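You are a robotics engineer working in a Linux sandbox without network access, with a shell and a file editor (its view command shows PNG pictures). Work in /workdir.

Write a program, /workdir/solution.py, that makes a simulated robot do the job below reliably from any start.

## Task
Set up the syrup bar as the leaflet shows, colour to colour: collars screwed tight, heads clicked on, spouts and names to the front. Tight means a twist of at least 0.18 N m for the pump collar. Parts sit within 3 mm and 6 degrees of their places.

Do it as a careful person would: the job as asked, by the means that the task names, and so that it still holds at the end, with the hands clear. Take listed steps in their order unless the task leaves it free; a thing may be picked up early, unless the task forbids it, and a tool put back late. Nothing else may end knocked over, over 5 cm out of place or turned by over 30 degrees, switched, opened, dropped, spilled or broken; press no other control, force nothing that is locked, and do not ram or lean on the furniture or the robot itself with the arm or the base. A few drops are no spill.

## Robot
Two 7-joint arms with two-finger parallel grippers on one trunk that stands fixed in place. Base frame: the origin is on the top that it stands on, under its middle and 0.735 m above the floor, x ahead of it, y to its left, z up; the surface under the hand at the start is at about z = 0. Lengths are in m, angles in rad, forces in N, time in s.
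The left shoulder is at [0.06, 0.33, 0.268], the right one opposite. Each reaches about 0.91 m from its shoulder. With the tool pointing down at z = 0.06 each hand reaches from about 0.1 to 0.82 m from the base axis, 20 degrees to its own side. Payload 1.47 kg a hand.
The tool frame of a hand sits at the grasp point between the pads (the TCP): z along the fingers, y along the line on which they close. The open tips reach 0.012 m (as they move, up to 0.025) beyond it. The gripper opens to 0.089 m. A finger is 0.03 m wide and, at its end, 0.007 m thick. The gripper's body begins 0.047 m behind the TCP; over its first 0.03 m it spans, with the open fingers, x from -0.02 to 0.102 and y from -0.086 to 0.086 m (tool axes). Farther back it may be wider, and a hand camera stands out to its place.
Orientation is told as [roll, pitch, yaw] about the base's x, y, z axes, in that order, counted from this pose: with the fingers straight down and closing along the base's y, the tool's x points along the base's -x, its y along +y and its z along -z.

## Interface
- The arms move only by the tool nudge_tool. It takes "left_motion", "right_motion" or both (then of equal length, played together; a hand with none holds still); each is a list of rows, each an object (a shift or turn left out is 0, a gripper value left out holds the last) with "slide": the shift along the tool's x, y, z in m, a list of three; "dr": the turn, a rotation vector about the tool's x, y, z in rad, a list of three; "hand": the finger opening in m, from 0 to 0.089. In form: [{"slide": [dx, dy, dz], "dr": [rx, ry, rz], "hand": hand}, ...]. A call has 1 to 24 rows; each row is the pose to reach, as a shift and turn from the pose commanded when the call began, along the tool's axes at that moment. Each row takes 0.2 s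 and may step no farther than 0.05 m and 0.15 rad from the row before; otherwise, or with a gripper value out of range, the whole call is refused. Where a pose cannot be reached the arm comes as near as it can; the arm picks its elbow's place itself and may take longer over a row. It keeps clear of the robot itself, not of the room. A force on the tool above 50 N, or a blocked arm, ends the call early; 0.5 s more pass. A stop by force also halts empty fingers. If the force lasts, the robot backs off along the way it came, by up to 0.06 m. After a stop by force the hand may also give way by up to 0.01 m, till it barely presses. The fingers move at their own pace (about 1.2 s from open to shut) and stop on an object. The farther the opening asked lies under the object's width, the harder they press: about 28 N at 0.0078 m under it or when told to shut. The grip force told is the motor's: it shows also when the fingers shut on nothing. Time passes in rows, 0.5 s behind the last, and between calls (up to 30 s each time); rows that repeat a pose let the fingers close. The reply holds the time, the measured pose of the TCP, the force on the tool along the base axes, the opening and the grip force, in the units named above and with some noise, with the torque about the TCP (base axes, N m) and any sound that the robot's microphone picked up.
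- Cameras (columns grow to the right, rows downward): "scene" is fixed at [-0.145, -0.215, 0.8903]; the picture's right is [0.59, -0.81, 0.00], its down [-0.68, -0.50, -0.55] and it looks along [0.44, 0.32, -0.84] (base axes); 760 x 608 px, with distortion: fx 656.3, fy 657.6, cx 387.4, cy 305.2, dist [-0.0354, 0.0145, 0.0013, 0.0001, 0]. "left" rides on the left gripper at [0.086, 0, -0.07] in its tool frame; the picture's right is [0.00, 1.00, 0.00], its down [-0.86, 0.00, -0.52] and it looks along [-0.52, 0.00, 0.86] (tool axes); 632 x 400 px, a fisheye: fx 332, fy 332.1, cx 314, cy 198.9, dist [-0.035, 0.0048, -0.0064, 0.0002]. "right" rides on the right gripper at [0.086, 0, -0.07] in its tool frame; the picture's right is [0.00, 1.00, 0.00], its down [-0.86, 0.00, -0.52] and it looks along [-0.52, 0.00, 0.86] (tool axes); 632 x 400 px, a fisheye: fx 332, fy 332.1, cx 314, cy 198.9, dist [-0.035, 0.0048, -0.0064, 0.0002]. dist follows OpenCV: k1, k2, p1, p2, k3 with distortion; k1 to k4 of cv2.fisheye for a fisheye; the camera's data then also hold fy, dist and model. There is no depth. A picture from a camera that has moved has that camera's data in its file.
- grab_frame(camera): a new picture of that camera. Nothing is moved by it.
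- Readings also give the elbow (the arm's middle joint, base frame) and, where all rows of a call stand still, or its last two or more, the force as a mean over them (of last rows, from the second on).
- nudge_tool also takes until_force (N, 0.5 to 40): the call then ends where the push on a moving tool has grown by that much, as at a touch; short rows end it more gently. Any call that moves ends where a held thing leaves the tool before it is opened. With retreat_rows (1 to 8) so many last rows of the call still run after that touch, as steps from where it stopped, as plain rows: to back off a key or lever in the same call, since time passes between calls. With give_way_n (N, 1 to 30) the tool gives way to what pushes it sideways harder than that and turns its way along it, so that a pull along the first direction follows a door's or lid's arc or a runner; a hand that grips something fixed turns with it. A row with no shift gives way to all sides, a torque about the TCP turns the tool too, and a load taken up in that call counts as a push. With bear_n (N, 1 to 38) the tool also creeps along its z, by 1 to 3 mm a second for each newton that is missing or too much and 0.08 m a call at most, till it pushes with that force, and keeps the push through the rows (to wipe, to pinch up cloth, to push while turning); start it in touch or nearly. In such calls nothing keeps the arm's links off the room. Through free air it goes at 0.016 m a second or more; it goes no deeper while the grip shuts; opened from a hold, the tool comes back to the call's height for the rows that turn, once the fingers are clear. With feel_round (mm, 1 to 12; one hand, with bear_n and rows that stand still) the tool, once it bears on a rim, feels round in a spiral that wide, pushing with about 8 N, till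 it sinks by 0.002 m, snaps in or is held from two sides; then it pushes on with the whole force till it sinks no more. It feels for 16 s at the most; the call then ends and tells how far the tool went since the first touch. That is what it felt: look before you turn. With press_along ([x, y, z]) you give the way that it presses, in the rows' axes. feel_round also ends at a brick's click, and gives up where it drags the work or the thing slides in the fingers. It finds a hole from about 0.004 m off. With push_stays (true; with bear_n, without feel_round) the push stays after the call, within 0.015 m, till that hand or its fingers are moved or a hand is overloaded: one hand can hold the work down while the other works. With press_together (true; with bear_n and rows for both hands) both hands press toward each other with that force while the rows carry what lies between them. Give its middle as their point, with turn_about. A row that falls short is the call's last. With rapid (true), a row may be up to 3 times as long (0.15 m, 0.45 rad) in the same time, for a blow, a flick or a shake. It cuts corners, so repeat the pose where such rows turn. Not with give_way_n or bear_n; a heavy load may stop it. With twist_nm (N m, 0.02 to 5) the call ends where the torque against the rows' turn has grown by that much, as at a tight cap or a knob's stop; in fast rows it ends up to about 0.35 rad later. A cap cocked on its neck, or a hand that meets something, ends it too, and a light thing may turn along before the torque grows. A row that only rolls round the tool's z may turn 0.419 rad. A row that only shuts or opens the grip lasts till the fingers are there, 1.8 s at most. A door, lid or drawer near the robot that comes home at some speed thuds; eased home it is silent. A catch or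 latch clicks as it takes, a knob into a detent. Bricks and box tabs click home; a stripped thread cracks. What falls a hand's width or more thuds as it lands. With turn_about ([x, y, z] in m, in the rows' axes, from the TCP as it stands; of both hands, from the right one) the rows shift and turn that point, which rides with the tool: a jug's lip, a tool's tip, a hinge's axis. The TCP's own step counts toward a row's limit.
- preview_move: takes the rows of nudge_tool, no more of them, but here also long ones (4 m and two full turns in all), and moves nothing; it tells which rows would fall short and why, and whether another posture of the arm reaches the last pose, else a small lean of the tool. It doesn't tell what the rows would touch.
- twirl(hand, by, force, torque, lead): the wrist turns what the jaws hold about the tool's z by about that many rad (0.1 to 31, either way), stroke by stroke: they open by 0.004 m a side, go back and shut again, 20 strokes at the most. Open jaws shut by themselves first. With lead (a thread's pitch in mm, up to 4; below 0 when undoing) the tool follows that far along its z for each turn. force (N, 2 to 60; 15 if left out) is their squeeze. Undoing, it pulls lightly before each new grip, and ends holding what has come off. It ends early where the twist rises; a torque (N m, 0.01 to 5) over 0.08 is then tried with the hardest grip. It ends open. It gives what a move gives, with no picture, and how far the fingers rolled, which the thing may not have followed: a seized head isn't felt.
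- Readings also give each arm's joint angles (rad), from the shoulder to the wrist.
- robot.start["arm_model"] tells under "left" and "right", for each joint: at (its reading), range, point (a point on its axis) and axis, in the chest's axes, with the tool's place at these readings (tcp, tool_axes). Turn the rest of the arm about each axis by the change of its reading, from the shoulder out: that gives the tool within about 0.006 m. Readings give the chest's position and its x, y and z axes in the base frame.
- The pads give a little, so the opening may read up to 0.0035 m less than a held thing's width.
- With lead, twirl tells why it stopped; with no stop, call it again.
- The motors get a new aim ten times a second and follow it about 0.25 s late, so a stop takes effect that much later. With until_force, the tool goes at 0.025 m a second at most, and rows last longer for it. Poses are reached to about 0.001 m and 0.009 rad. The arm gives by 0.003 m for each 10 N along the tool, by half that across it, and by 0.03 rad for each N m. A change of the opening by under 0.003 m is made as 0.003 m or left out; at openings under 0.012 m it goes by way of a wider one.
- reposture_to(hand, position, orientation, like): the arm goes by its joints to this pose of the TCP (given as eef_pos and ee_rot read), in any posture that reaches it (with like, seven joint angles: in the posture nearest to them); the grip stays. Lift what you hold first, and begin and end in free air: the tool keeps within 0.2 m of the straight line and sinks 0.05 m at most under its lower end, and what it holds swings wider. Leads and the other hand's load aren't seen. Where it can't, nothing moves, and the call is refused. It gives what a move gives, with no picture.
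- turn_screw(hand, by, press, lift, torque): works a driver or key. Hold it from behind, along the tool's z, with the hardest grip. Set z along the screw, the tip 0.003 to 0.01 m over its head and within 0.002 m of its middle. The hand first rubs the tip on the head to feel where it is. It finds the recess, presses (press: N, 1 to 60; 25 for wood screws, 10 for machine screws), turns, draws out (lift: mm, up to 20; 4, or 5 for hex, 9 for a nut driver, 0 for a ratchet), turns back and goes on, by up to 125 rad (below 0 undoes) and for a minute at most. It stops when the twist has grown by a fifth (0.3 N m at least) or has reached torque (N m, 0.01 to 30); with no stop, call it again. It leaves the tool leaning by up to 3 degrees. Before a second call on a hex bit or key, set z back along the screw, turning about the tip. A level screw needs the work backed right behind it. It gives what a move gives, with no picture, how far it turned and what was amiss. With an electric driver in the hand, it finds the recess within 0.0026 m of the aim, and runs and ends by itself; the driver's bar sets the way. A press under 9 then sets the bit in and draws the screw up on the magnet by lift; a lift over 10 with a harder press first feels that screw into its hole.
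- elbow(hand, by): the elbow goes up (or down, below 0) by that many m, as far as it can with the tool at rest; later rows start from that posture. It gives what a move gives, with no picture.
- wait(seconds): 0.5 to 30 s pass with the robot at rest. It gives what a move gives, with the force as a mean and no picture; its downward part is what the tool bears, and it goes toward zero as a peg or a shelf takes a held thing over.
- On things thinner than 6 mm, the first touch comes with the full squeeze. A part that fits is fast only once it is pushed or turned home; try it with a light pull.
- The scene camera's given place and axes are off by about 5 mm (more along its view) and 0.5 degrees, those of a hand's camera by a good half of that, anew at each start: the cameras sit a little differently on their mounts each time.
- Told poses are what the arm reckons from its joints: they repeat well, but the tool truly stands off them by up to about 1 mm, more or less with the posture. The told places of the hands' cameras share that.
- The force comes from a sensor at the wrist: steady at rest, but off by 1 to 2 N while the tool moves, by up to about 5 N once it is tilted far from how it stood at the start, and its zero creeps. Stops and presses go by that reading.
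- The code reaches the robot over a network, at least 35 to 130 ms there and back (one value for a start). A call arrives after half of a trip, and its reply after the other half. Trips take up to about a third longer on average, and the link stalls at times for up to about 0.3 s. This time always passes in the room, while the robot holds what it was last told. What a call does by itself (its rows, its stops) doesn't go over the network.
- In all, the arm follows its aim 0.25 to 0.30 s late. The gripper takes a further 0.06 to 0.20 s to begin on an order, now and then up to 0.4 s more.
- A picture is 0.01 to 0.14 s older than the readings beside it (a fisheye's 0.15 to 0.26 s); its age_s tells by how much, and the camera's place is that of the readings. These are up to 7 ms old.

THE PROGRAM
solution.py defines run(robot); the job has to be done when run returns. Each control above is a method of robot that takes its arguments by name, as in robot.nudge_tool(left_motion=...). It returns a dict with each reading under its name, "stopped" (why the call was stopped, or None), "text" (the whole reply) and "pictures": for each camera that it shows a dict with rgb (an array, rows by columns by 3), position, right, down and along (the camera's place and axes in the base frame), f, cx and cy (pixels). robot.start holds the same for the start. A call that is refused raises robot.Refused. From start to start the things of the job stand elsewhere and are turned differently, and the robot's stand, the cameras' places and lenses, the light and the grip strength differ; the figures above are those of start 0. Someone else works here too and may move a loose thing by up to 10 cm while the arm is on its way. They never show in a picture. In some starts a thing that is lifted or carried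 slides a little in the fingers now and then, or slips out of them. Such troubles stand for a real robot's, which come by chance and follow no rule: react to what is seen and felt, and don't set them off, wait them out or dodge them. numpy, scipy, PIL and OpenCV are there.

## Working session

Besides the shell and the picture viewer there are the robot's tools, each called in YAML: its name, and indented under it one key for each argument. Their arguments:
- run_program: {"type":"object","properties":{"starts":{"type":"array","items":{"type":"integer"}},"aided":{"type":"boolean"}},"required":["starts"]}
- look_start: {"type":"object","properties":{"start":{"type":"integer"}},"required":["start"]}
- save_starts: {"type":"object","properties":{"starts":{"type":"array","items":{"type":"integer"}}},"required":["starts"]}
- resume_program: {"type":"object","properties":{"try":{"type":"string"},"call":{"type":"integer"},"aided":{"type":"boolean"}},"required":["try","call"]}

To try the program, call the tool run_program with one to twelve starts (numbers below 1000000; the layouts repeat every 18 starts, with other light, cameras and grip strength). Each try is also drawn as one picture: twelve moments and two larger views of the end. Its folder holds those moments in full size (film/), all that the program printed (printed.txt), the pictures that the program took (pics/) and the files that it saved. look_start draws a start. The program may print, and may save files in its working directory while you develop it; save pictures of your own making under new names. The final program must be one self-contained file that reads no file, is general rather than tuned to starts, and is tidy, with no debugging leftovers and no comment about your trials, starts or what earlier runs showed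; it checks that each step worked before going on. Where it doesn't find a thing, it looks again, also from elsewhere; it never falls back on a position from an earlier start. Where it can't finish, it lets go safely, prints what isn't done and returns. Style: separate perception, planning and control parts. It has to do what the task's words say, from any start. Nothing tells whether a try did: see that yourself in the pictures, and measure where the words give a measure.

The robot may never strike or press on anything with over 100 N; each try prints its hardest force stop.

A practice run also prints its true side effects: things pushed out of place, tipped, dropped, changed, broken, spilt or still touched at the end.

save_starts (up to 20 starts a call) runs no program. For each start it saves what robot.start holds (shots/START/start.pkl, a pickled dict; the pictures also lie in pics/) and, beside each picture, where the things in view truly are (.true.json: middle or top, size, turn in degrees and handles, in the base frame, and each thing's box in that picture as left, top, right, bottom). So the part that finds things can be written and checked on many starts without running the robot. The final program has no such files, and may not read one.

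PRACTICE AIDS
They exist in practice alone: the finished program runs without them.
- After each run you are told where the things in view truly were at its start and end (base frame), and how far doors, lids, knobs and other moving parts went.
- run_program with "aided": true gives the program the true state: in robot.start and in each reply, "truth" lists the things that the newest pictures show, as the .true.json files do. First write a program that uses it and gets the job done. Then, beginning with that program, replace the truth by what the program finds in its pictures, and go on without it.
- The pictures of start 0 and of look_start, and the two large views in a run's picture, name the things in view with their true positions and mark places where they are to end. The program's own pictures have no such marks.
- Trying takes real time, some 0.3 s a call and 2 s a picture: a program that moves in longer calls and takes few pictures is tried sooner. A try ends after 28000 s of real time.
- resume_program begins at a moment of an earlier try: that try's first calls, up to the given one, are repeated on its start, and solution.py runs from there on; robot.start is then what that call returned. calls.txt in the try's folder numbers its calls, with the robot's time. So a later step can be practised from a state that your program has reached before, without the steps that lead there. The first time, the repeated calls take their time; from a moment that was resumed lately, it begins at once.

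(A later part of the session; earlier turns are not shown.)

```bash
cd /workdir && cat mall.sh cs.sh build.py lint.py ed.py; ls runs | tail -30
```

```text
cd /workdir; export OMP_NUM_THREADS=1 OPENBLAS_NUM_THREADS=1; (python3 mock.py 0 1 2 3 4 5 6 7 8 > /tmp/a.txt 2>&1 &  python3 mock.py 9 10 11 12 13 14 15 16 17 > /tmp/b.txt 2>&1; wait); cat /tmp/a.txt /tmp/b.txt | grep -v "is set up" | uniq -c
cd /workdir; export OMP_NUM_THREADS=1 OPENBLAS_NUM_THREADS=1; python3 cs.py $1 $2 0 1 2 3 4 5 6 8 9 > /tmp/a.txt 2>&1 &  python3 cs.py $1 $2 7 10 11 12 13 14 15 16 17 > /tmp/b.txt 2>&1; wait; cat /tmp/a.txt /tmp/b.txt
import glob,sys
src=''.join(open(f).read() for f in sorted(glob.glob('/workdir/src/*.py')))
if not sys.argv[1:]: src=''.join(l for l in src.splitlines(True) if not l.rstrip().endswith('#D'))
for f in sys.argv[1:]: src+='\n\n'+(open(f).read() if f.endswith('.py') else f+'\n')
open('/workdir/solution.py','w').write(src); compile(src,'solution.py','exec'); print(src.count('\n'),'lines')
import ast,re,collections
s=open('solution.py').read(); T=ast.parse(s)
used=collections.Counter(re.findall(r'[A-Za-z_]\w*',s))
for n in ast.walk(T):
    if isinstance(n,(ast.FunctionDef,ast.ClassDef)) and used[n.name]<2: print('unused',n.name)
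    if isinstance(n,ast.FunctionDef):
        loads={m.id for m in ast.walk(n) if isinstance(m,ast.Name) and isinstance(m.ctx,ast.Load)}
        st={m.id for m in ast.walk(n) if isinstance(m,ast.Name) and isinstance(m.ctx,ast.Store)}|{a.arg for a in n.args.args}
        if st-loads-{'_','self'}: print('unused local',n.name,st-loads-{'_','self'})
for n in T.body:
    if isinstance(n,ast.Assign):
        for m in ast.walk(n):
            if isinstance(m,ast.Name) and isinstance(m.ctx,ast.Store) and used[m.id]<2: print('unused',m.id)
for i,l in enumerate(s.split('\n'),1):
    if len(l)>120: print(i,len(l),l)
print('DBG' in s)
def sub(f,a,b,n=1):
    import glob; f=glob.glob(f'src/{f}_*')[0] if len(f)==1 else f
    s=open(f).read(); assert s.count(a)==n,(f,a,s.count(a)); open(f,'w').write(s.replace(a,b))
def between(f,a,b,new):
    import glob; f=glob.glob(f'src/{f}_*')[0] if len(f)==1 else f
    s=open(f).read(); assert s.count(a)==1,(f,a,s.count(a)); i=s.index(a); j=s.index(b,i+1) if b else len(s); open(f,'w').write(s[:i]+new+s[j:])
031_start211
032_start211
033_start211
034_start211
035_start211
036_start211
037_start48
037_start49
037_start50
037_start51
037_start52
037_start53
037_start54
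037_start55
037_start56
037_start58
037_start59
037_start61
038_start212
038_start213
038_start214
038_start215
038_start216
038_start217
038_start218
038_start219
038_start220
038_start221
038_start222
038_start223
```

```bash
cd /workdir && cat src/a_geometry.py src/b_shapes.py
```

```text
"""Sets up the syrup bar: bottles, pumps, collars, heads and name cards go into the caddy."""
import contextlib
import functools
import itertools
from typing import NamedTuple

import cv2
import numpy as np
from scipy.spatial.distance import cdist
from scipy.spatial.transform import Rotation

# ======================================================================================
# Geometry: poses are 4 x 4 matrices, things are sets of rounded prisms
# ======================================================================================

UP = np.array([0.0, 0.0, 1.0])
TOOL_DOWN = np.diag([-1.0, 1.0, -1.0])


def pose_of(position=(0, 0, 0), turn=(0, 0, 0)):
    """A pose from a position and either a rotation vector or a rotation matrix."""
    pose = np.eye(4)
    pose[:3, :3] = turn if np.ndim(turn) == 2 else cv2.Rodrigues(np.array(turn, float))[0]
    pose[:3, 3] = position
    return pose


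def flat_pose(x, y, yaw, z=0.0):
    return pose_of((x, y, z), (0, 0, yaw))


def shifted(pose, shift):
    return pose_of(shift) @ pose


def raised(pose, height):
    return shifted(pose, height * UP)


def inverse(pose):
    return pose_of(-pose[:3, 3] @ pose[:3, :3], pose[:3, :3].T)


def carry(pose, points):
    return np.asarray(points, float) @ pose[:3, :3].T + pose[:3, 3]


def turn_of(pose):
    return Rotation.from_matrix(pose[..., :3, :3]).as_rotvec()


def yaw_of(pose):
    return np.arctan2(pose[1, 0], pose[0, 0])


def levelled(pose, z=0.0):
    return flat_pose(*pose[:2, 3], yaw_of(pose), z)


def tilt_of(pose):
    return np.arccos(np.clip(pose[2, 2], -1, 1))


def wrap(angle, period=2 * np.pi):
    return (angle + period / 2) % period - period / 2


def length(vectors):
    return np.linalg.norm(vectors, axis=-1)


def unit(vectors):
    return vectors / (length(vectors)[..., None] + 1e-12)


def apart(a, b):
    return length(a[:3, 3] - b[:3, 3])


def level_axes(tool):
    """Axes with z up, y along the tool's closing line and x towards its camera."""
    across = unit(-tool[:3, 1] * [1, 1, 0])
    return np.column_stack([np.cross(across, UP), across, UP])


def turn_about(point, turn):
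    return pose_of(point, turn) @ pose_of(np.negative(point))


class Solid:
    """A prism with rounded corners along the z of its frame. Painted ones are looked for."""

    def __init__(self, paint, size, frame, corner=0.0, bevel=(0.0, 0.0), least_points=8):
        self.paint, self.frame, self.corner = paint, frame, corner
        self.least_points = least_points        # round its outline in a picture
        self.half = np.array(size) / 2
        arcs = np.linspace(0, np.pi / 2, 8 if corner else 1)
        angles = np.concatenate([arcs + k * np.pi / 2 for k in range(4)])
        signs = np.repeat([[1, 1], [-1, 1], [-1, -1], [1, -1]], len(arcs), axis=0)
        ring = (signs * (self.half[:2] - corner)
                + corner * np.column_stack([np.cos(angles), np.sin(angles)]))
        layers = [np.column_stack([ring * (1 - edge * (1 - np.cos(a)) / self.half[:2]),
                                   np.full(len(ring), end * (self.half[2] - edge * (1 - np.sin(a))))])
                  for end, edge in zip((-1, 1), bevel)
                  for a in np.linspace(0, np.pi / 2, 4 if edge else 1)]
        self.corners = carry(frame, np.vstack(layers))


def block(paint, width, depth, bottom, top, at=(0, 0), **rounding):
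    return Solid(paint, (width, depth, top - bottom), pose_of((*at, (bottom + top) / 2)), **rounding)


def disc(paint, diameter, bottom, top, at=(0, 0), **rounding):
    return block(paint, diameter, diameter, bottom, top, at, corner=diameter / 2, **rounding)


def rod(paint, diameter, start, end, **rounding):
    start, end = np.array(start, float), np.array(end, float)
    turn = Rotation.align_vectors([unit(end - start)], [UP])[0].as_matrix()
    return Solid(paint, (diameter, diameter, length(end - start)), pose_of((start + end) / 2, turn),
                 corner=diameter / 2, **rounding)


class Obstacles:
    """Many solids in the base frame, packed for distance and line-of-sight queries."""

    SIDES = np.array([[np.cos(a), np.sin(a), 0] for a in np.arange(8) * np.pi / 8] + [UP])

    def __init__(self, placed):
        """placed: pairs of a solid and the pose of its thing."""
        frames = np.array([pose @ solid.frame for solid, pose in placed]).reshape(-1, 4, 4)
        self.solids = [solid for solid, _ in placed]
        self.middle, self.axes = frames[:, :3, 3], frames[:, :3, :3]
        self.half = np.array([solid.half for solid in self.solids]).reshape(-1, 3)
        self.corner = np.array([solid.corner for solid in self.solids])

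    def distance(self, points):
        """Signed distance from each of the points to the nearest solid."""
        flat = points.reshape(-1, 3)
        nearest = np.full(len(flat), 1.0)
        for middle, axes, half, corner in zip(self.middle, self.axes, self.half, self.corner):
            offset = flat - middle
            near = np.flatnonzero(np.einsum('ij,ij->i', offset, offset) < (length(half) + 0.11) ** 2)
            over = np.abs(offset[near] @ axes) - half + [corner, corner, 0]
            side = length(np.maximum(over[:, :2], 0)) + np.minimum(over[:, :2].max(1), 0) - corner
            both = np.column_stack([side, over[:, 2]])
            gap = length(np.maximum(both, 0)) + np.minimum(both.max(1), 0)
            nearest[near] = np.minimum(nearest[near], gap)
        return nearest.reshape(points.shape[:-1])

    def entries(self, eye, points):
        """For each line of sight and solid: where it enters (1 is at the point), or inf."""
        rays = points - eye
        entry = np.full((len(points), len(self.solids)), np.inf)
        offset = self.middle - eye
        along = unit(rays) @ offset.T
        ray, k = np.nonzero(length(offset) ** 2 - np.maximum(along, 0) ** 2 < length(self.half) ** 2)
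        rounded = self.corner[k, None] * (np.abs(self.SIDES[:, :2]).sum(1) - length(self.SIDES[:, :2]))
        reach = self.half[k] @ np.abs(self.SIDES).T - rounded
        start = np.einsum('ni,nij->nj', -offset[k], self.axes[k]) @ self.SIDES.T
        pace = np.einsum('ni,nij->nj', rays[ray], self.axes[k]) @ self.SIDES.T + 1e-12
        near, far = (-reach - start) / pace, (reach - start) / pace
        first, last = np.minimum(near, far).max(1), np.maximum(near, far).min(1)
        hit = (first < last) & (last > 0)
        entry[ray[hit], k[hit]] = first[hit]
        return entry


# ======================================================================================
# The things of the job. Each frame has z up and the thing's front towards -y.
# ======================================================================================

COLOURS = ('yellow', 'red', 'green')
PLACES = (-0.08, 0.0, 0.08)          # along the caddy, left to right as seen from its front
POCKET, POCKET_Y, POCKET_FLOOR = 0.052, 0.0175, 0.014
SLOT_Y, SLOT_FLOOR = -0.0385, 0.024
CADDY_TOP, HEAD_TOP = 0.04, 0.0238
SEAT_HEIGHTS = {'bottle': POCKET_FLOOR, 'pump': 0.136, 'collar': 0.123, 'head': 0.167, 'card': SLOT_FLOOR}
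KINDS = tuple(SEAT_HEIGHTS)          # in the leaflet's order
BENEATH = {'bottle': (), 'pump': ('bottle',), 'collar': ('pump', 'bottle'), 'head': ('pump', 'collar', 'bottle'),
           'card': ()}
PITCH = {'pump': 0.062, 'card': 0.08}     # in the rack and in the holder
RACK_TOP = 0.12
HOLDER_FLOOR, HOLDER_TOP = 0.005, 0.015
LEAFLET_SIZE, LEAFLET_LEAN = (0.42, 0.302), 0.525


def shape_of(kind, paint):
    """The solids of a kind of thing. Parts have their origin where they bear on their seat."""
    if kind == 'bottle':
        return [block(paint, 0.0494, 0.0494, 0, 0.1, corner=0.0055, bevel=(0.002, 0.0095)),
                disc(paint, 0.028, 0.099, 0.122)]
    if kind == 'pump':
        return [disc(paint, 0.0258, 0, 0.003), disc(paint, 0.0145, 0.003, 0.0185, bevel=(0, 0.002)),
                disc('white', 0.008, 0.018, 0.0436), disc(paint, 0.0164, -0.029, 0, bevel=(0.001, 0)),
                disc('white', 0.0055, -0.108, -0.029)]
    if kind == 'held pump':     # the stem is in the fingers' shadow, and the tube's end tells how it hangs
        flange, neck, stem, body, tube = shape_of('pump', paint)
        stem.paint = 'any'
        return [flange, neck, stem, body, tube, disc('white', 0.0055, -0.1081, -0.105, least_points=30)]
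    if kind == 'collar':
        return [disc('black', 0.037, 0, 0.018, bevel=(0.001, 0.001))]
    if kind == 'head':
        return [disc(paint, 0.021, 0, 0.021), disc(paint, 0.026, 0.02, HEAD_TOP, bevel=(0.001, 0.002)),
                rod(paint, 0.0066, (0, -0.009, 0.018), (0, -0.04, 0.017)),
                rod(paint, 0.0064, (0, -0.0388, 0.0175), (0, -0.0417, 0.01))]
    if kind == 'card':
        return [block(paint, 0.0518, 0.003, 0, 0.046)]
    if kind == 'caddy':
        def wall(left, right, front, back, corner=0.0):
            return block('walnut', right - left, back - front, POCKET_FLOOR, CADDY_TOP,
                         ((left + right) / 2, (front + back) / 2), corner=corner, bevel=(0, 0.001))
        front, back = POCKET_Y - POCKET / 2, POCKET_Y + POCKET / 2
        return [*[block('white', POCKET + 0.004, POCKET + 0.004, 0.013, POCKET_FLOOR, (x, POCKET_Y)) for x in PLACES],
                block(None, 0.256, 0.114, 0, 0.008, corner=0.011),
                block('walnut', 0.256, 0.114, 0.008, POCKET_FLOOR - 0.0002, corner=0.011),
                wall(-0.118, 0.118, -0.057, front), wall(-0.118, 0.118, back, 0.057),
                wall(-0.128, -0.08 - POCKET / 2, -0.057, 0.057, 0.011),
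                wall(0.08 + POCKET / 2, 0.128, -0.057, 0.057, 0.011),
                wall(POCKET / 2 - 0.08, -POCKET / 2, -0.02, 0.05), wall(POCKET / 2, 0.08 - POCKET / 2, -0.02, 0.05),
                *[block('shade', 0.055, 0.006, CADDY_TOP, CADDY_TOP + 0.0002, (x, SLOT_Y)) for x in PLACES]]
    if kind == 'slot':          # its mouth, from the seat of its card; the short ends count as much as the sides
        rim = CADDY_TOP - SLOT_FLOOR
        ends = [block('shade', 0.0002, 0.005, rim, rim + 0.0002, (x, 0), least_points=60) for x in (-0.0281, 0.0281)]
        return [block('shade', 0.0564, 0.006, rim, rim + 0.0002), *ends]
    if kind == 'fingertips':
        return [block('shade', width, thick, back, tip, (0, sign * y)) for sign in (-1, 1)
                for width, thick, y, back, tip in ((0.0276, 0.002, 0.0453, -0.012, 0.0096),
                                                   (0.029, 0.006, 0.0493, -0.004, 0.0107))]
    if kind == 'rack':
        return [block('pine', 0.176, 0.044, 0.112, RACK_TOP - 0.0002), block('white', 0.176, 0.068, 0, 0.004),
                *[block(None, 0.008, 0.044, 0, 0.112, (x, 0)) for x in (-0.084, 0.084)]]
    if kind == 'holder':
        return [block(None, 0.232, 0.038, 0, HOLDER_TOP)]
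    if kind == 'leaflet':
        width, height = LEAFLET_SIZE
        sheet = pose_of(turn=(-LEAFLET_LEAN, 0, 0)) @ pose_of((0, 0.002, height / 2))
        return [Solid('white', (width, 0.004, height), sheet), block(None, width, 0.2, 0, 0.02, (0, 0.12))]
    if kind == 'wall':
        return [block(None, 4.0, 1.0, 0, 2.0, (0, 0.5))]
    return []


class Mark(NamedTuple):
    """A patch with a pattern, which tells apart poses that have the same outline."""
    points: list        # rows of points across the pattern
    normal: tuple
    plain: float        # along the rows, the brightness of a face without the mark varies by less
    flips: list


MARKS = {
    # the name
    'card': Mark([[(x, -0.0015, z) for x in np.linspace(-0.02, 0.02, 21)] for z in np.linspace(0.031, 0.04, 4)],
                 (0, -1, 0), 0.1, [turn_about(0.023 * UP, np.pi * axis) for axis in np.eye(3)]),
    # the wide mouth
    'collar': Mark([[(r * np.cos(a), r * np.sin(a), 0) for r in (0.0115, 0.016)] for a in np.arange(24) * np.pi / 12],
                   (0, 0, -1), 0.27, [turn_about(0.009 * UP, (np.pi, 0, 0))]),
}


class Thing:
    """Something in the room and where it is believed to be."""

    def __init__(self, kind, colour=None, pose=None, held=False):
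        self.kind, self.colour, self.pose = kind, colour, pose
        self.solids = shape_of('held pump' if held and kind == 'pump' else kind, colour)
        self.corners = np.array([corner for solid in self.solids for corner in solid.corners])

    def __str__(self):
        return f'{self.colour} {self.kind}' if self.colour else self.kind

    def placed(self):
        return [] if self.pose is None else [(solid, self.pose) for solid in self.solids]


def names(things):
    return ', '.join(map(str, things))


def obstacles_of(things):
    return Obstacles([placed for thing in things for placed in thing.placed()])


def seat_of(kind, colour, caddy):
    """Where a part of this kind and colour belongs, for a pose of the caddy."""
    return caddy @ pose_of((PLACES[COLOURS.index(colour)], SLOT_Y if kind == 'card' else POCKET_Y, SEAT_HEIGHTS[kind]))


def is_at_seat(thing, caddy):
    return (thing.kind in SEAT_HEIGHTS and thing.pose is not None
            and apart(thing.pose, seat_of(thing.kind, thing.colour, caddy)) < 0.012)
```

```bash
cd /workdir && cat src/f_planning.py
```

```text
# ======================================================================================
# Planning: grasps, clearances and paths
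# ======================================================================================

class Grip(NamedTuple):
    pinch: tuple        # in the part's frame
    pad: tuple          # the same point in the tool's frame
    floor: float        # the fingertips stay above this height of the part
    width: float
    opening: float
    squeeze: float      # the opening asked for to hold it
    yaws: tuple         # of the tool about the pinch
    leans: tuple        # of the tool about the closing line, best first; below 0 lowers the camera
    fits: tuple         # the yaws at which the part fits its seat
    entry: float = 0.0  # height above its seat at which it may first touch
    force: float = 0.0  # with which it is set on its seat
    proud: float = 0.0  # how far above its seat it rests until it is fastened
    spare: float = 0.0  # how much higher still it may be let go
    end: tuple = (0, 0, 0)      # turns all this about the pinch, to take another end than the top


ROUND = tuple(np.arange(12) * np.pi / 6)
SQUARE = ROUND[::3]
ACROSS = (np.pi / 2, -np.pi / 2)
ABOUT_ACROSS = tuple(np.outer((1, 0.8, 1.2), ACROSS).flat)
UPRIGHT = (0, -0.25, 0.25, -0.45)
GRIPS = {
    'bottle': Grip((0, 0, 0.078), (0, 0, 0.009), 0.05, 0.0495, 0.076, 0.0, SQUARE, UPRIGHT + (0.45, -0.65, 0.65),
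                   SQUARE, entry=0.026, force=6, spare=0.012),
    'pump': Grip((0, 0, 0.011), (0, 0, 0.019), 0.0045, 0.0147, 0.035, 0.0, ROUND, UPRIGHT,
                 ROUND, entry=0.108, force=5, spare=0.012),
    'collar': Grip((0, 0, 0.009), (0, 0, 0.017), 0.002, 0.037, 0.056, 0.0, ROUND, UPRIGHT,
                   ROUND, entry=0.057, force=4, proud=0.006, spare=0.006),
    'head': Grip((0, 0, 0.021), (0, 0, 0.007), 0.003, 0.0255, 0.045, 0.0, ABOUT_ACROSS, UPRIGHT,
                 (0,), entry=0.013, force=4, proud=0.006, spare=0.0025),
    'card': Grip((0, 0, 0.038), (-0.006, 0, 0.0155), 0.02, 0.052, 0.064, 0.048, ACROSS[:1],
                 (-0.55, -0.47, -0.65, -0.4, -0.8), (0,), entry=0.016, force=4, spare=0.008),
    'caddy': Grip((0, -0.0328, 0.025), (0, 0, 0.017), 0.018, 0.0485, 0.066, 0.0, (0, np.pi), UPRIGHT[:3], (0,)),
    'rack': Grip((0, 0, 0.116), (0, 0, 0.006), 0.09, 0.044, 0.066, 0.0, (0, np.pi), UPRIGHT, (0,)),
}


def end_grip(kind, middle, cover, depth, end=(0, np.pi, 0), **changes):
    """A grip from any side that leaves the other end of a part free for the other hand.

    The fingers cover the part from its end to this far beyond the middle, and their tips pass its axis by the depth.
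    """
    leans = (0, *np.outer((1, 0.9, 1.1, 0.8, 1.2, 0.7, 1.3, 0.55, 0.2), ACROSS).flat)
    return GRIPS[kind]._replace(pinch=(0, 0, middle), floor=middle - cover, leans=leans, fits=(), end=end, **changes,
                                pad=(0, 0, fingertip(changes.get('width', GRIPS[kind].width)) - depth))


# The grips by which a fallen part goes from the table, and from hand to hand, to its seat.
RESCUES = {
    'bottle': (GRIPS['bottle'], end_grip('bottle', 0.06, -0.005, 0.014)),
    'pump': (GRIPS['pump']._replace(yaws=SQUARE), end_grip('pump', 0, -0.003, 0.006, width=0.0164, yaws=SQUARE)),
    'collar': (GRIPS['collar']._replace(yaws=SQUARE), end_grip('collar', 0.009, 0.007, 0.007)),
    'head': (GRIPS['head']._replace(floor=0.013),
             end_grip('head', 0.01, 0, 0.006, width=0.021, opening=0.034, yaws=SQUARE + (0.23, -0.23, 2.91, -2.91))),
    'card': (GRIPS['card'], *[end_grip('card', 0.023, cover, 0.002, (0, turn, 0), yaws=ACROSS, width=width,
                                       opening=width + 0.009, squeeze=width - 0.004)
                              for cover in (-0.006, 0.012) for turn, width in zip(SQUARE, (0.052, 0.046) * 2)]),
}
# Grips that only serve to get a part out of a corner: a bottle's neck, a pump's stem or tube, the ends of the rest.
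HAULS = {
    'bottle': (end_grip('bottle', 0.112, 0.01, 0.008, (0, 0, 0), width=0.028, opening=0.045),),
    'pump': (end_grip('pump', 0.036, 0.012, 0.004, (0, 0, 0), width=0.008, opening=0.022, yaws=SQUARE),
             end_grip('pump', -0.05, 0.015, 0.003, width=0.0055, opening=0.02, yaws=SQUARE)),
    'collar': tuple(end_grip('collar', 0.009, 0.03, 0.003, (turn, 0, 0), width=0.018, opening=0.032, yaws=(0, np.pi))
                    for turn in ACROSS),
    'head': tuple(end_grip('head', 0.012, 0.03, 0.003, (turn, 0, 0), width=HEAD_TOP, opening=0.038, yaws=(0, np.pi))
                  for turn in ACROSS),
}
OVER_ALL = 0.215        # nothing on the table but the leaflet is this high
ROOMY = 0.015           # more clearance than this earns nothing
SWEEP = np.array([0.5, 0.5, 0.3, 0.3, 0.2, 0.2, 0.08])      # about how far a radian of each joint moves the hand
DETOURS = np.random.default_rng(0).normal(size=(80, 7)) * [0.4, 0.4, 0, 0.5, 0.2, 0.4, 1.0]


def tool_down(x, y, z, yaw, lean=0.0):
    return flat_pose(x, y, yaw, z) @ pose_of(turn=TOOL_DOWN) @ pose_of(turn=(0, lean, 0))


def lowest_fingertip(tool, gap):
    corners = [(x, y * (gap / 2 + 0.007), fingertip(gap)) for x in (-0.015, 0.015) for y in (-1, 1)]
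    return carry(tool, corners)[:, 2].min()


def grasps_of(grip):
    """Tool poses in a part's frame, each with a price for being less handy."""
    for yaw, (rank, lean) in itertools.product(grip.yaws, enumerate(grip.leans)):
        tool = tool_down(*grip.pinch, yaw, lean) @ inverse(pose_of(grip.pad))
        tool = raised(tool, max(grip.floor - lowest_fingertip(tool, grip.width), 0))
        yield turn_about(grip.pinch, grip.end) @ tool, 0.25 * rank


def gripped(kind, grip, seen, grasp):
    """The pose in the tool's frame of a part that was seen there, once the pads have centred and squared it."""
    in_hand = pose_of(seen[:3, 3], grasp[:3, :3].T) if kind == 'bottle' else seen
    return shifted(in_hand, carry(seen, grip.pinch) * [1, 0, 1] - carry(in_hand, grip.pinch))


def upright_lean(in_hand):
    """The lean of the tool at which a held part is upright."""
    return np.arctan2(in_hand[0, 2], -in_hand[2, 2])


def finger_balls(gap):
    """Balls in the tool's frame that cover the fingers."""
    rows = (((-0.011, 0, 0.011), 0.004, 0.0045, 0.0045), ((-0.011, 0.011), 0.004, 0.014, 0.005),
            ((-0.007, 0.007), 0.008, 0.028, 0.009), ((-0.007, 0.007), 0.008, 0.043, 0.009),
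            ((0,), 0.019, 0.064, 0.017), ((0,), 0.036, 0.072, 0.011), ((0,), 0.022, 0.085, 0.02))
    return [(x, sign * (gap / 2 + out), fingertip(gap) - back, radius)
            for sign in (-1, 1) for xs, out, back, radius in rows for x in xs]


def load_balls(thing, in_hand):
    """Balls in the tool's frame that cover a held part."""
    balls = []
    for solid in thing.solids:
        radius = length(solid.half[:2]) if solid.corner < solid.half[0] else solid.half[0]
        balls += [(*carry(in_hand @ solid.frame, (0, 0, z)), radius)
                  for z in np.linspace(-1, 1, 5) * max(solid.half[2] - radius / 2, 0)]
    return balls


def headroom(tool, balls):
    """How far the tool has to rise for the balls that ride on it to pass over everything."""
    balls = np.vstack([LINK_BALLS[LINK_BALLS[:, 0] == TOOL, 1:], balls])
    return OVER_ALL - (carry(tool, balls[:, :3])[:, 2] - balls[:, 3]).min()


def column(tool, balls):
    """Tool poses on the way straight up from this one to where it can travel."""
    rise = max(headroom(tool, balls), 0.04)
    return [raised(tool, share * rise) for share in (0, 0.08, 0.2, 0.4, 0.7, 1)]


def other(side):
    return SIDES[1 - SIDES.index(side)]


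def high_posture(side, heading, radius, height, roll=0.0):
    """A posture with the tool pointing down; the heading counts outward from straight ahead."""
    heading = -MIRROR[side] * heading
    x, y = SHOULDER[side][:2] + radius * np.array([np.cos(heading), np.sin(heading)])
    return postures_for(side, [tool_down(x, y, height, heading + np.pi - MIRROR[side] * roll)])[0][0]


PARKS = {side: [high_posture(side, heading, *fold) for heading in (0.8, 1.3, 0.3, 1.8, 2.3, 2.8, -0.2)
                for fold in ((0.3, 0.42), (0.42, 0.42), (0.3, 0.42, 1.5), (0.2, 0.42, 1.5), (0.42, 0.55))]
         for side in SIDES}


def gaps_between(middles, radii, balls):
    """For balls at an array of places, the gap to the nearest of a list of fixed balls."""
    return (cdist(middles.reshape(-1, 3), balls[:, :3]) - balls[:, 3]).min(1).reshape(middles.shape[:-1]) - radii


def body_room(gap):
    """What a gap between parts of the robot is worth: the robot itself keeps them 1 to 3 cm apart."""
    return 0.6 * (gap - 0.014)


class Space:
    """The room that one arm has among the things, the mast and the other arm."""

    def __init__(self, side, things, riding, idle=None, idle_riding=tuple(finger_balls(WIDE_OPEN))):
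        """riding: balls of the fingers and their load; idle: the other arm's posture, if it is settled."""
        self.side, self.riding = side, riding
        self.obstacles = obstacles_of(things)
        balls = np.column_stack(arm_balls(other(side), np.zeros(7) if idle is None else idle, idle_riding))
        self.bodies = np.vstack([balls[:6] if idle is None else balls, MAST_BALLS])
        self.snags = [thing.pose for thing in things if (thing.kind, thing.colour) == ('snag', side)]
        self.links = np.concatenate([LINK_BALLS[:, 0], np.full(len(riding), TOOL + 1)])

    def from_bodies(self, postures):
        middles, radii = arm_balls(self.side, postures, self.riding)
        return body_room(gaps_between(middles, radii, self.bodies)[:, self.links >= 2].min(1))

    def from_robot(self, postures):
        middles, radii = arm_balls(self.side, postures, self.riding)
        low, far = self.links <= 2, self.links >= 5
        itself = body_room(length(middles[:, far, None] - middles[:, None, low]) - radii[far, None] - radii[low])
        return np.minimum(itself.min((1, 2)), self.from_bodies(postures))

    def clearance(self, postures, floor=0.0):
        """The least gap round the arm at each posture. Down at the table the hand needs less room."""
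        middles, radii = arm_balls(self.side, postures, self.riding)
        fingers = self.links > TOOL
        things = np.minimum(self.obstacles.distance(middles), middles[..., 2] - floor) - radii
        things -= np.select([self.links < TOOL, self.links == TOOL], [0.01, 0.002], 0.0)
        if not floor:
            things[:, self.links == TOOL] *= 1.6
            things[:, fingers] = 4 * (self.obstacles.distance(middles[:, fingers]) - radii[fingers])
        return np.minimum(things[:, self.links > 2].min(1), self.from_robot(postures))

    def rate(self, columns):
        """For lists of tool poses: the postures along each and its price, which is inf where it is not clear."""
        columns = np.asarray(columns)
        joints, valid = postures_for(self.side, columns.reshape(-1, 4, 4))
        joints, valid = joints.reshape(*columns.shape[:2], 7), valid.reshape(columns.shape[:2]).all(1)
        valid &= np.abs(np.diff(joints, axis=1)).max((1, 2), initial=0) < 1.0
        gap, body_gap = np.full((2, len(columns)), -1.0)
        if valid.any():
            gap[valid], body_gap[valid] = (room(joints[valid].reshape(-1, 7)).reshape(valid.sum(), -1).min(1)
                                           for room in (self.clearance, self.from_robot))
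        price = (2 * ramp(gap, ROOMY, 0) + 3 * ramp(body_gap, 0.012, 0.004)
                 + 2 * (np.abs(joints[..., 6]).max(1) / 2.85) ** 6 + ramp(joints[..., 3].max(1), 2.9, 3.15)
                 + np.interp(joints[..., 3].min(1), (0.6, 1.0, 1.9), (1.8, 0.45, 0))
                 + ramp(np.abs(joints[..., 4]).max(1), 0.8, 2.0)
                 + sum(1.5 * ramp(-np.abs((columns[:, 0] - snag) * [1, 1, 1, 10]).max((1, 2)), -0.8, 0)
                       for snag in self.snags))
        return joints, np.where(gap > 0, price, np.inf)

    def path(self, start, goal):
        """Postures that lead from start to goal high over the table, or None."""
        floor = OVER_ALL - 0.02
        at_ends = self.clearance(np.array([start, goal]), floor).min() - 0.003
        routes = [[goal]]
        for radius, height in ((0.42, 0.42), (0.3, 0.42), (0.2, 0.42), (0.2, 0.32), (0.3, 0.5), (0.16, 0.5),
                               (0.55, 0.38)):
            bent = high_posture(self.side, 0, radius, height) * [0, 1, 1, 1, 1, 1, 0]
            leave, arrive = (bent + end * [1, 0, 0, 0, 0, 0, 1] for end in (start, goal))
            routes += [[(leave + arrive) / 2, goal], [leave, goal], [arrive, goal], [leave, arrive, goal]]
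        detours = (start + goal) / 2 + DETOURS
        routes += [[via, goal] for via in detours[in_range(detours)] if tool_at(self.side, via)[2, 2] < -0.8]
        for needed, route in itertools.product((ROOMY, 0.005), routes):
            legs = list(zip([start] + route, route))
            swept = np.vstack([np.linspace(a, b, 2 + int(np.abs(b - a) @ SWEEP / 0.012)) for a, b in legs])
            if self.clearance(swept, floor).min() >= min(needed, at_ends):
                return [stop for a, b in legs for stop in np.linspace(a, b, 2 + int(np.abs(b - a)[:6].max()))[1:]]
        return None


def parks_for(side, postures, things, riding, idle):
    """Postures of the other arm that leave room for these of this arm, the best first."""
    parks = [idle] + list(itertools.compress(PARKS[other(side)], Space(
        other(side), things, finger_balls(WIDE_OPEN)).clearance(np.array(PARKS[other(side)])) > ROOMY))
    room = np.minimum([Space(side, [], riding, park).from_bodies(postures).min() for park in parks], 0.03).round(3)
    return [parks[k] for k in np.argsort(-room, kind='stable') if room[k] > 0]


def plan_travel(side, postures, things, riding, now):
    """Paths for the other arm to make way and for this arm to reach the last of the postures, or None."""
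    idle = other(side)
    aside = Space(idle, things, finger_balls(WIDE_OPEN), now[side], riding)
    for park in parks_for(side, postures, things, riding, now[idle]):
        away = [] if park is now[idle] else aside.path(now[idle], park)
        there = None if away is None else Space(side, things, riding, park).path(now[side], postures[-1])
        if there:
            return away, there
    return None


def plan_sidestep(side, tool, things, riding, idle, distances):
    """The tool pose, at one of these distances from the given one, from which the way up is clearest."""
    shifts = np.unique([(far * np.cos(a), far * np.sin(a), 0) for far in distances for a in ROUND], axis=0)
    stages = [(share, 0) for share in (0.4, 0.7)] + [(1, up) for up in np.linspace(0, headroom(tool, riding), 16)]
    tools = [shifted(tool, share * shift + up * UP) for shift in shifts for share, up in stages]
    postures, valid = postures_for(side, tools)
    room = np.where(valid, Space(side, things, riding, idle).clearance(postures), -1).reshape(len(shifts), -1).min(1)
    return shifted(tool, shifts[np.argmax(np.minimum(room, ROOMY) - 0.05 * length(shifts))])


class Reach(NamedTuple):
    price: float
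    side: str
    choice: int             # which of the tool poses on offer
    postures: np.ndarray    # from the tool pose up to where the arm travels


def reaches(tools, things, fingers, loads=None, sides=SIDES):
    """The ways to get to any of the tool poses from above, the cheapest first; loads has balls for each pose."""
    columns, found = [column(tool, fingers + load) for tool, load in zip(tools, loads or itertools.repeat([]))], []
    for side in sides:
        postures, prices = Space(side, things, fingers).rate(columns)
        found += [Reach(prices[k], side, k, postures[k]) for k in np.flatnonzero(np.isfinite(prices))]
    return sorted(found, key=lambda reach: reach.price)


def has_room(reach, things, fingers, now):
    return bool(parks_for(reach.side, reach.postures, things, fingers, now[other(reach.side)]))


class Transfer(NamedTuple):
    price: float
    thing: Thing
    grip: Grip
    grasp: np.ndarray       # the tool's pose in the thing's frame
    pick: Reach
    put: Reach = None


def plan_transfer(thing, goal, things, now):
    """The best grasp with which one arm can both take a thing and set it at the goal, or None."""
    grip = GRIPS[thing.kind]
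    things, fingers = [each for each in things if each is not thing], finger_balls(grip.opening)
    grasps, handiness = zip(*grasps_of(grip))
    loads = [load_balls(thing, inverse(grasp)) for grasp in grasps] if thing.kind in SEAT_HEIGHTS else None
    picks, puts = (reaches([pose @ grasp for grasp in grasps], things, fingers, loads) for pose in (thing.pose, goal))
    turned = np.array([[flat_pose(0, 0, fit) @ grasp for fit in grip.fits] for grasp in grasps])
    alike = (np.abs(turned[:, :, None] - np.array(grasps)).max((3, 4)) < 1e-6).any(1)
    pairs = [Transfer(pick.price + put.price + handiness[pick.choice], thing, grip, grasps[pick.choice], pick, put)
             for pick in picks for put in puts if pick.side == put.side and alike[pick.choice, put.choice]]
    return next((pair for pair in sorted(pairs, key=lambda pair: pair.price)
                 if has_room(pair.pick, things, fingers, now) and has_room(pair.put, things, fingers, now)), None)


def plan_put(part, in_hand, seat, things, side, now):
    """The way to bring a held part to its seat, its choice being one of the yaws that fit; or None."""
    grip = GRIPS[part.kind]
    fingers, loads = finger_balls(grip.opening), [load_balls(part, in_hand)] * len(grip.fits)
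    tools = [seat @ flat_pose(0, 0, fit) @ inverse(in_hand) for fit in grip.fits]
    ways = reaches(tools, things, fingers, loads, [side])
    return next((way for way in ways if has_room(way, things, fingers, now)), None)


def plan_press(seat, things, now):
    """The way to press a head on to this seat with shut fingers, or None; and the tool's pose once it is home."""
    tools, fingers = [seat @ tool_down(0, 0, HEAD_TOP + fingertip(0), yaw) for yaw in ROUND], finger_balls(0)
    way = min((way for way in reaches(tools, things, fingers) if has_room(way, things, fingers, now)),
              key=lambda way: way.price + 0.2 * np.abs(way.postures[0] - now[way.side]).max(), default=None)
    return way, way and tools[way.choice]


def with_rolls(postures):
    """The postures, and those through which the wrist may roll from the first."""
    return np.vstack([[[*postures[0][:6], roll] for roll in np.linspace(-3, 3, 21)], postures])


def can_twirl(side, posture, things, idle):
    space = Space(side, things, finger_balls(GRIPS['collar'].opening), idle)
    return tool_at(side, posture)[2, 2] < -0.999 and space.clearance(with_rolls([posture])).min() > 0.002


def plan_twirl(collar, things, now):
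    """An upright grasp of a seated collar, where possible with room for the wrist to roll all round; or None."""
    things, fingers = [each for each in things if each is not collar], finger_balls(GRIPS['collar'].opening)
    grasps = [grasp for grasp, price in grasps_of(GRIPS['collar']) if not price]
    ways = reaches([collar.pose @ grasp for grasp in grasps], things, fingers)
    rolling = [way._replace(postures=with_rolls(way.postures)) for way in ways
               if can_twirl(way.side, way.postures[0], things, None)]
    return next((Transfer(way.price, collar, GRIPS['collar'], grasps[way.choice], way) for way in rolling + ways
                 if has_room(way, things, fingers, now)), None)


def fitting_price(part, caddy, fixtures, now):
    """How awkward a part is to fit as the last of its kind, with the caddy at this pose."""
    fitted = [Thing(kind, colour, seat_of(kind, colour, caddy)) for kind in KINDS[:KINDS.index(part.kind) + 1]
              for colour in COLOURS if (kind, colour) != (part.kind, part.colour)]
    things = [Thing('caddy', None, caddy), *fitted, *fixtures]
    transfer = plan_transfer(part, seat_of(part.kind, part.colour, caddy), things, now)
    return transfer.price if transfer else np.inf


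def slides_of(thing, home, things, distances, angles):
    """Yields the poses round its home to which a thing can be slid without touching anything, each with a price."""
    obstacles = obstacles_of(each for each in things if each is not thing)
    rim = thing.corners.max(0) * list(itertools.product(np.linspace(-1, 1, 21), np.linspace(-1, 1, 9), (0.2, 1)))
    for distance, angle in itertools.product(distances, angles):
        for heading in np.arange(12 if distance else 1) * np.pi / 6:
            goal = shifted(home, distance * np.array([np.cos(heading), np.sin(heading), 0])) @ flat_pose(0, 0, angle)
            swept = np.vstack(np.linspace(carry(thing.pose, rim), carry(goal, rim), 4)[1:])
            gaps = obstacles.distance(swept), gaps_between(swept * [1, 1, 0], 0, FEET), swept[:, 0] - 0.02
            if np.min(gaps) > 0.012:
                yield goal, 10 * distance + abs(angle)


def plan_slide(scene, thing, now, price_at, distances, angles, bearable=2.3):
    """The transfer and goal of the slide that makes the cards easiest to fit and hems in no other part, or None.

    price_at(part, pose) is how awkward a part is to fit with the slid thing at that pose.
    """
    waiting = [part for part in scene.loose[1:] if part.pose is not None and not scene.is_seated(part)]

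    def card_price(pose):
        return max((price_at(part, pose) for part in waiting if part.kind == 'card'), default=0.0)

    def hems_in(pose):
        return any(np.isinf(price_at(part, pose)) for part in waiting if apart(part.pose, pose) < 0.25)

    if thing.pose is None or scene.caddy.pose is None:
        return None
    standing = np.inf if hems_in(thing.pose) else card_price(thing.pose)
    if standing < bearable:
        return None
    slides = slides_of(thing, scene.homes.get(thing, thing.pose), scene.things, distances, angles)
    offers = [(card_price(goal), effort, goal) for goal, effort in slides]
    for price, _, goal in sorted(offers, key=lambda offer: offer[0] + offer[1])[:16]:
        transfer = price < standing - 0.6 and plan_transfer(thing, goal, scene.things, now)
        if transfer and not hems_in(goal):
            return transfer, goal
    return None


def plan_caddy_slide(scene, now):
    """A small slide of the empty caddy if its card slots are hard to reach, or a wider one if that is not enough."""
    def price_at(part, pose):
        price = fitting_price(part, pose, scene.fixtures, now)
        if part.kind != 'card' or price < 2:
            return price
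        without_rack = [thing for thing in scene.fixtures if thing is not scene.rack]
        return min(price, 0.7 + fitting_price(part, pose, without_rack, now))

    return (plan_slide(scene, scene.caddy, now, price_at, (0, 0.044), (0, -0.23, 0.23, -0.45, 0.45))
            or plan_slide(scene, scene.caddy, now, price_at, (0.044, 0.09, 0.14), (0, -0.45, 0.45, -0.9, 0.9), 3.3))


def plan_rack_slide(scene, now):
    """A slide of the empty rack, if it stands in the way of the hand that brings the cards."""
    def price_at(part, pose):
        fixtures = [Thing('rack', None, pose) if thing is scene.rack else thing for thing in scene.fixtures]
        return fitting_price(part, scene.caddy.pose, fixtures, now)

    return plan_slide(scene, scene.rack, now, price_at, (0.04, 0.08, 0.12, 0.17), (0,))


def plan_rack_return(scene, now):
    rack, home = scene.rack, scene.homes.get(scene.rack)
    transfer = home is not None and apart(rack.pose, home) > 0.02 and plan_transfer(rack, home, scene.things, now)
    return transfer and (transfer, home)
```

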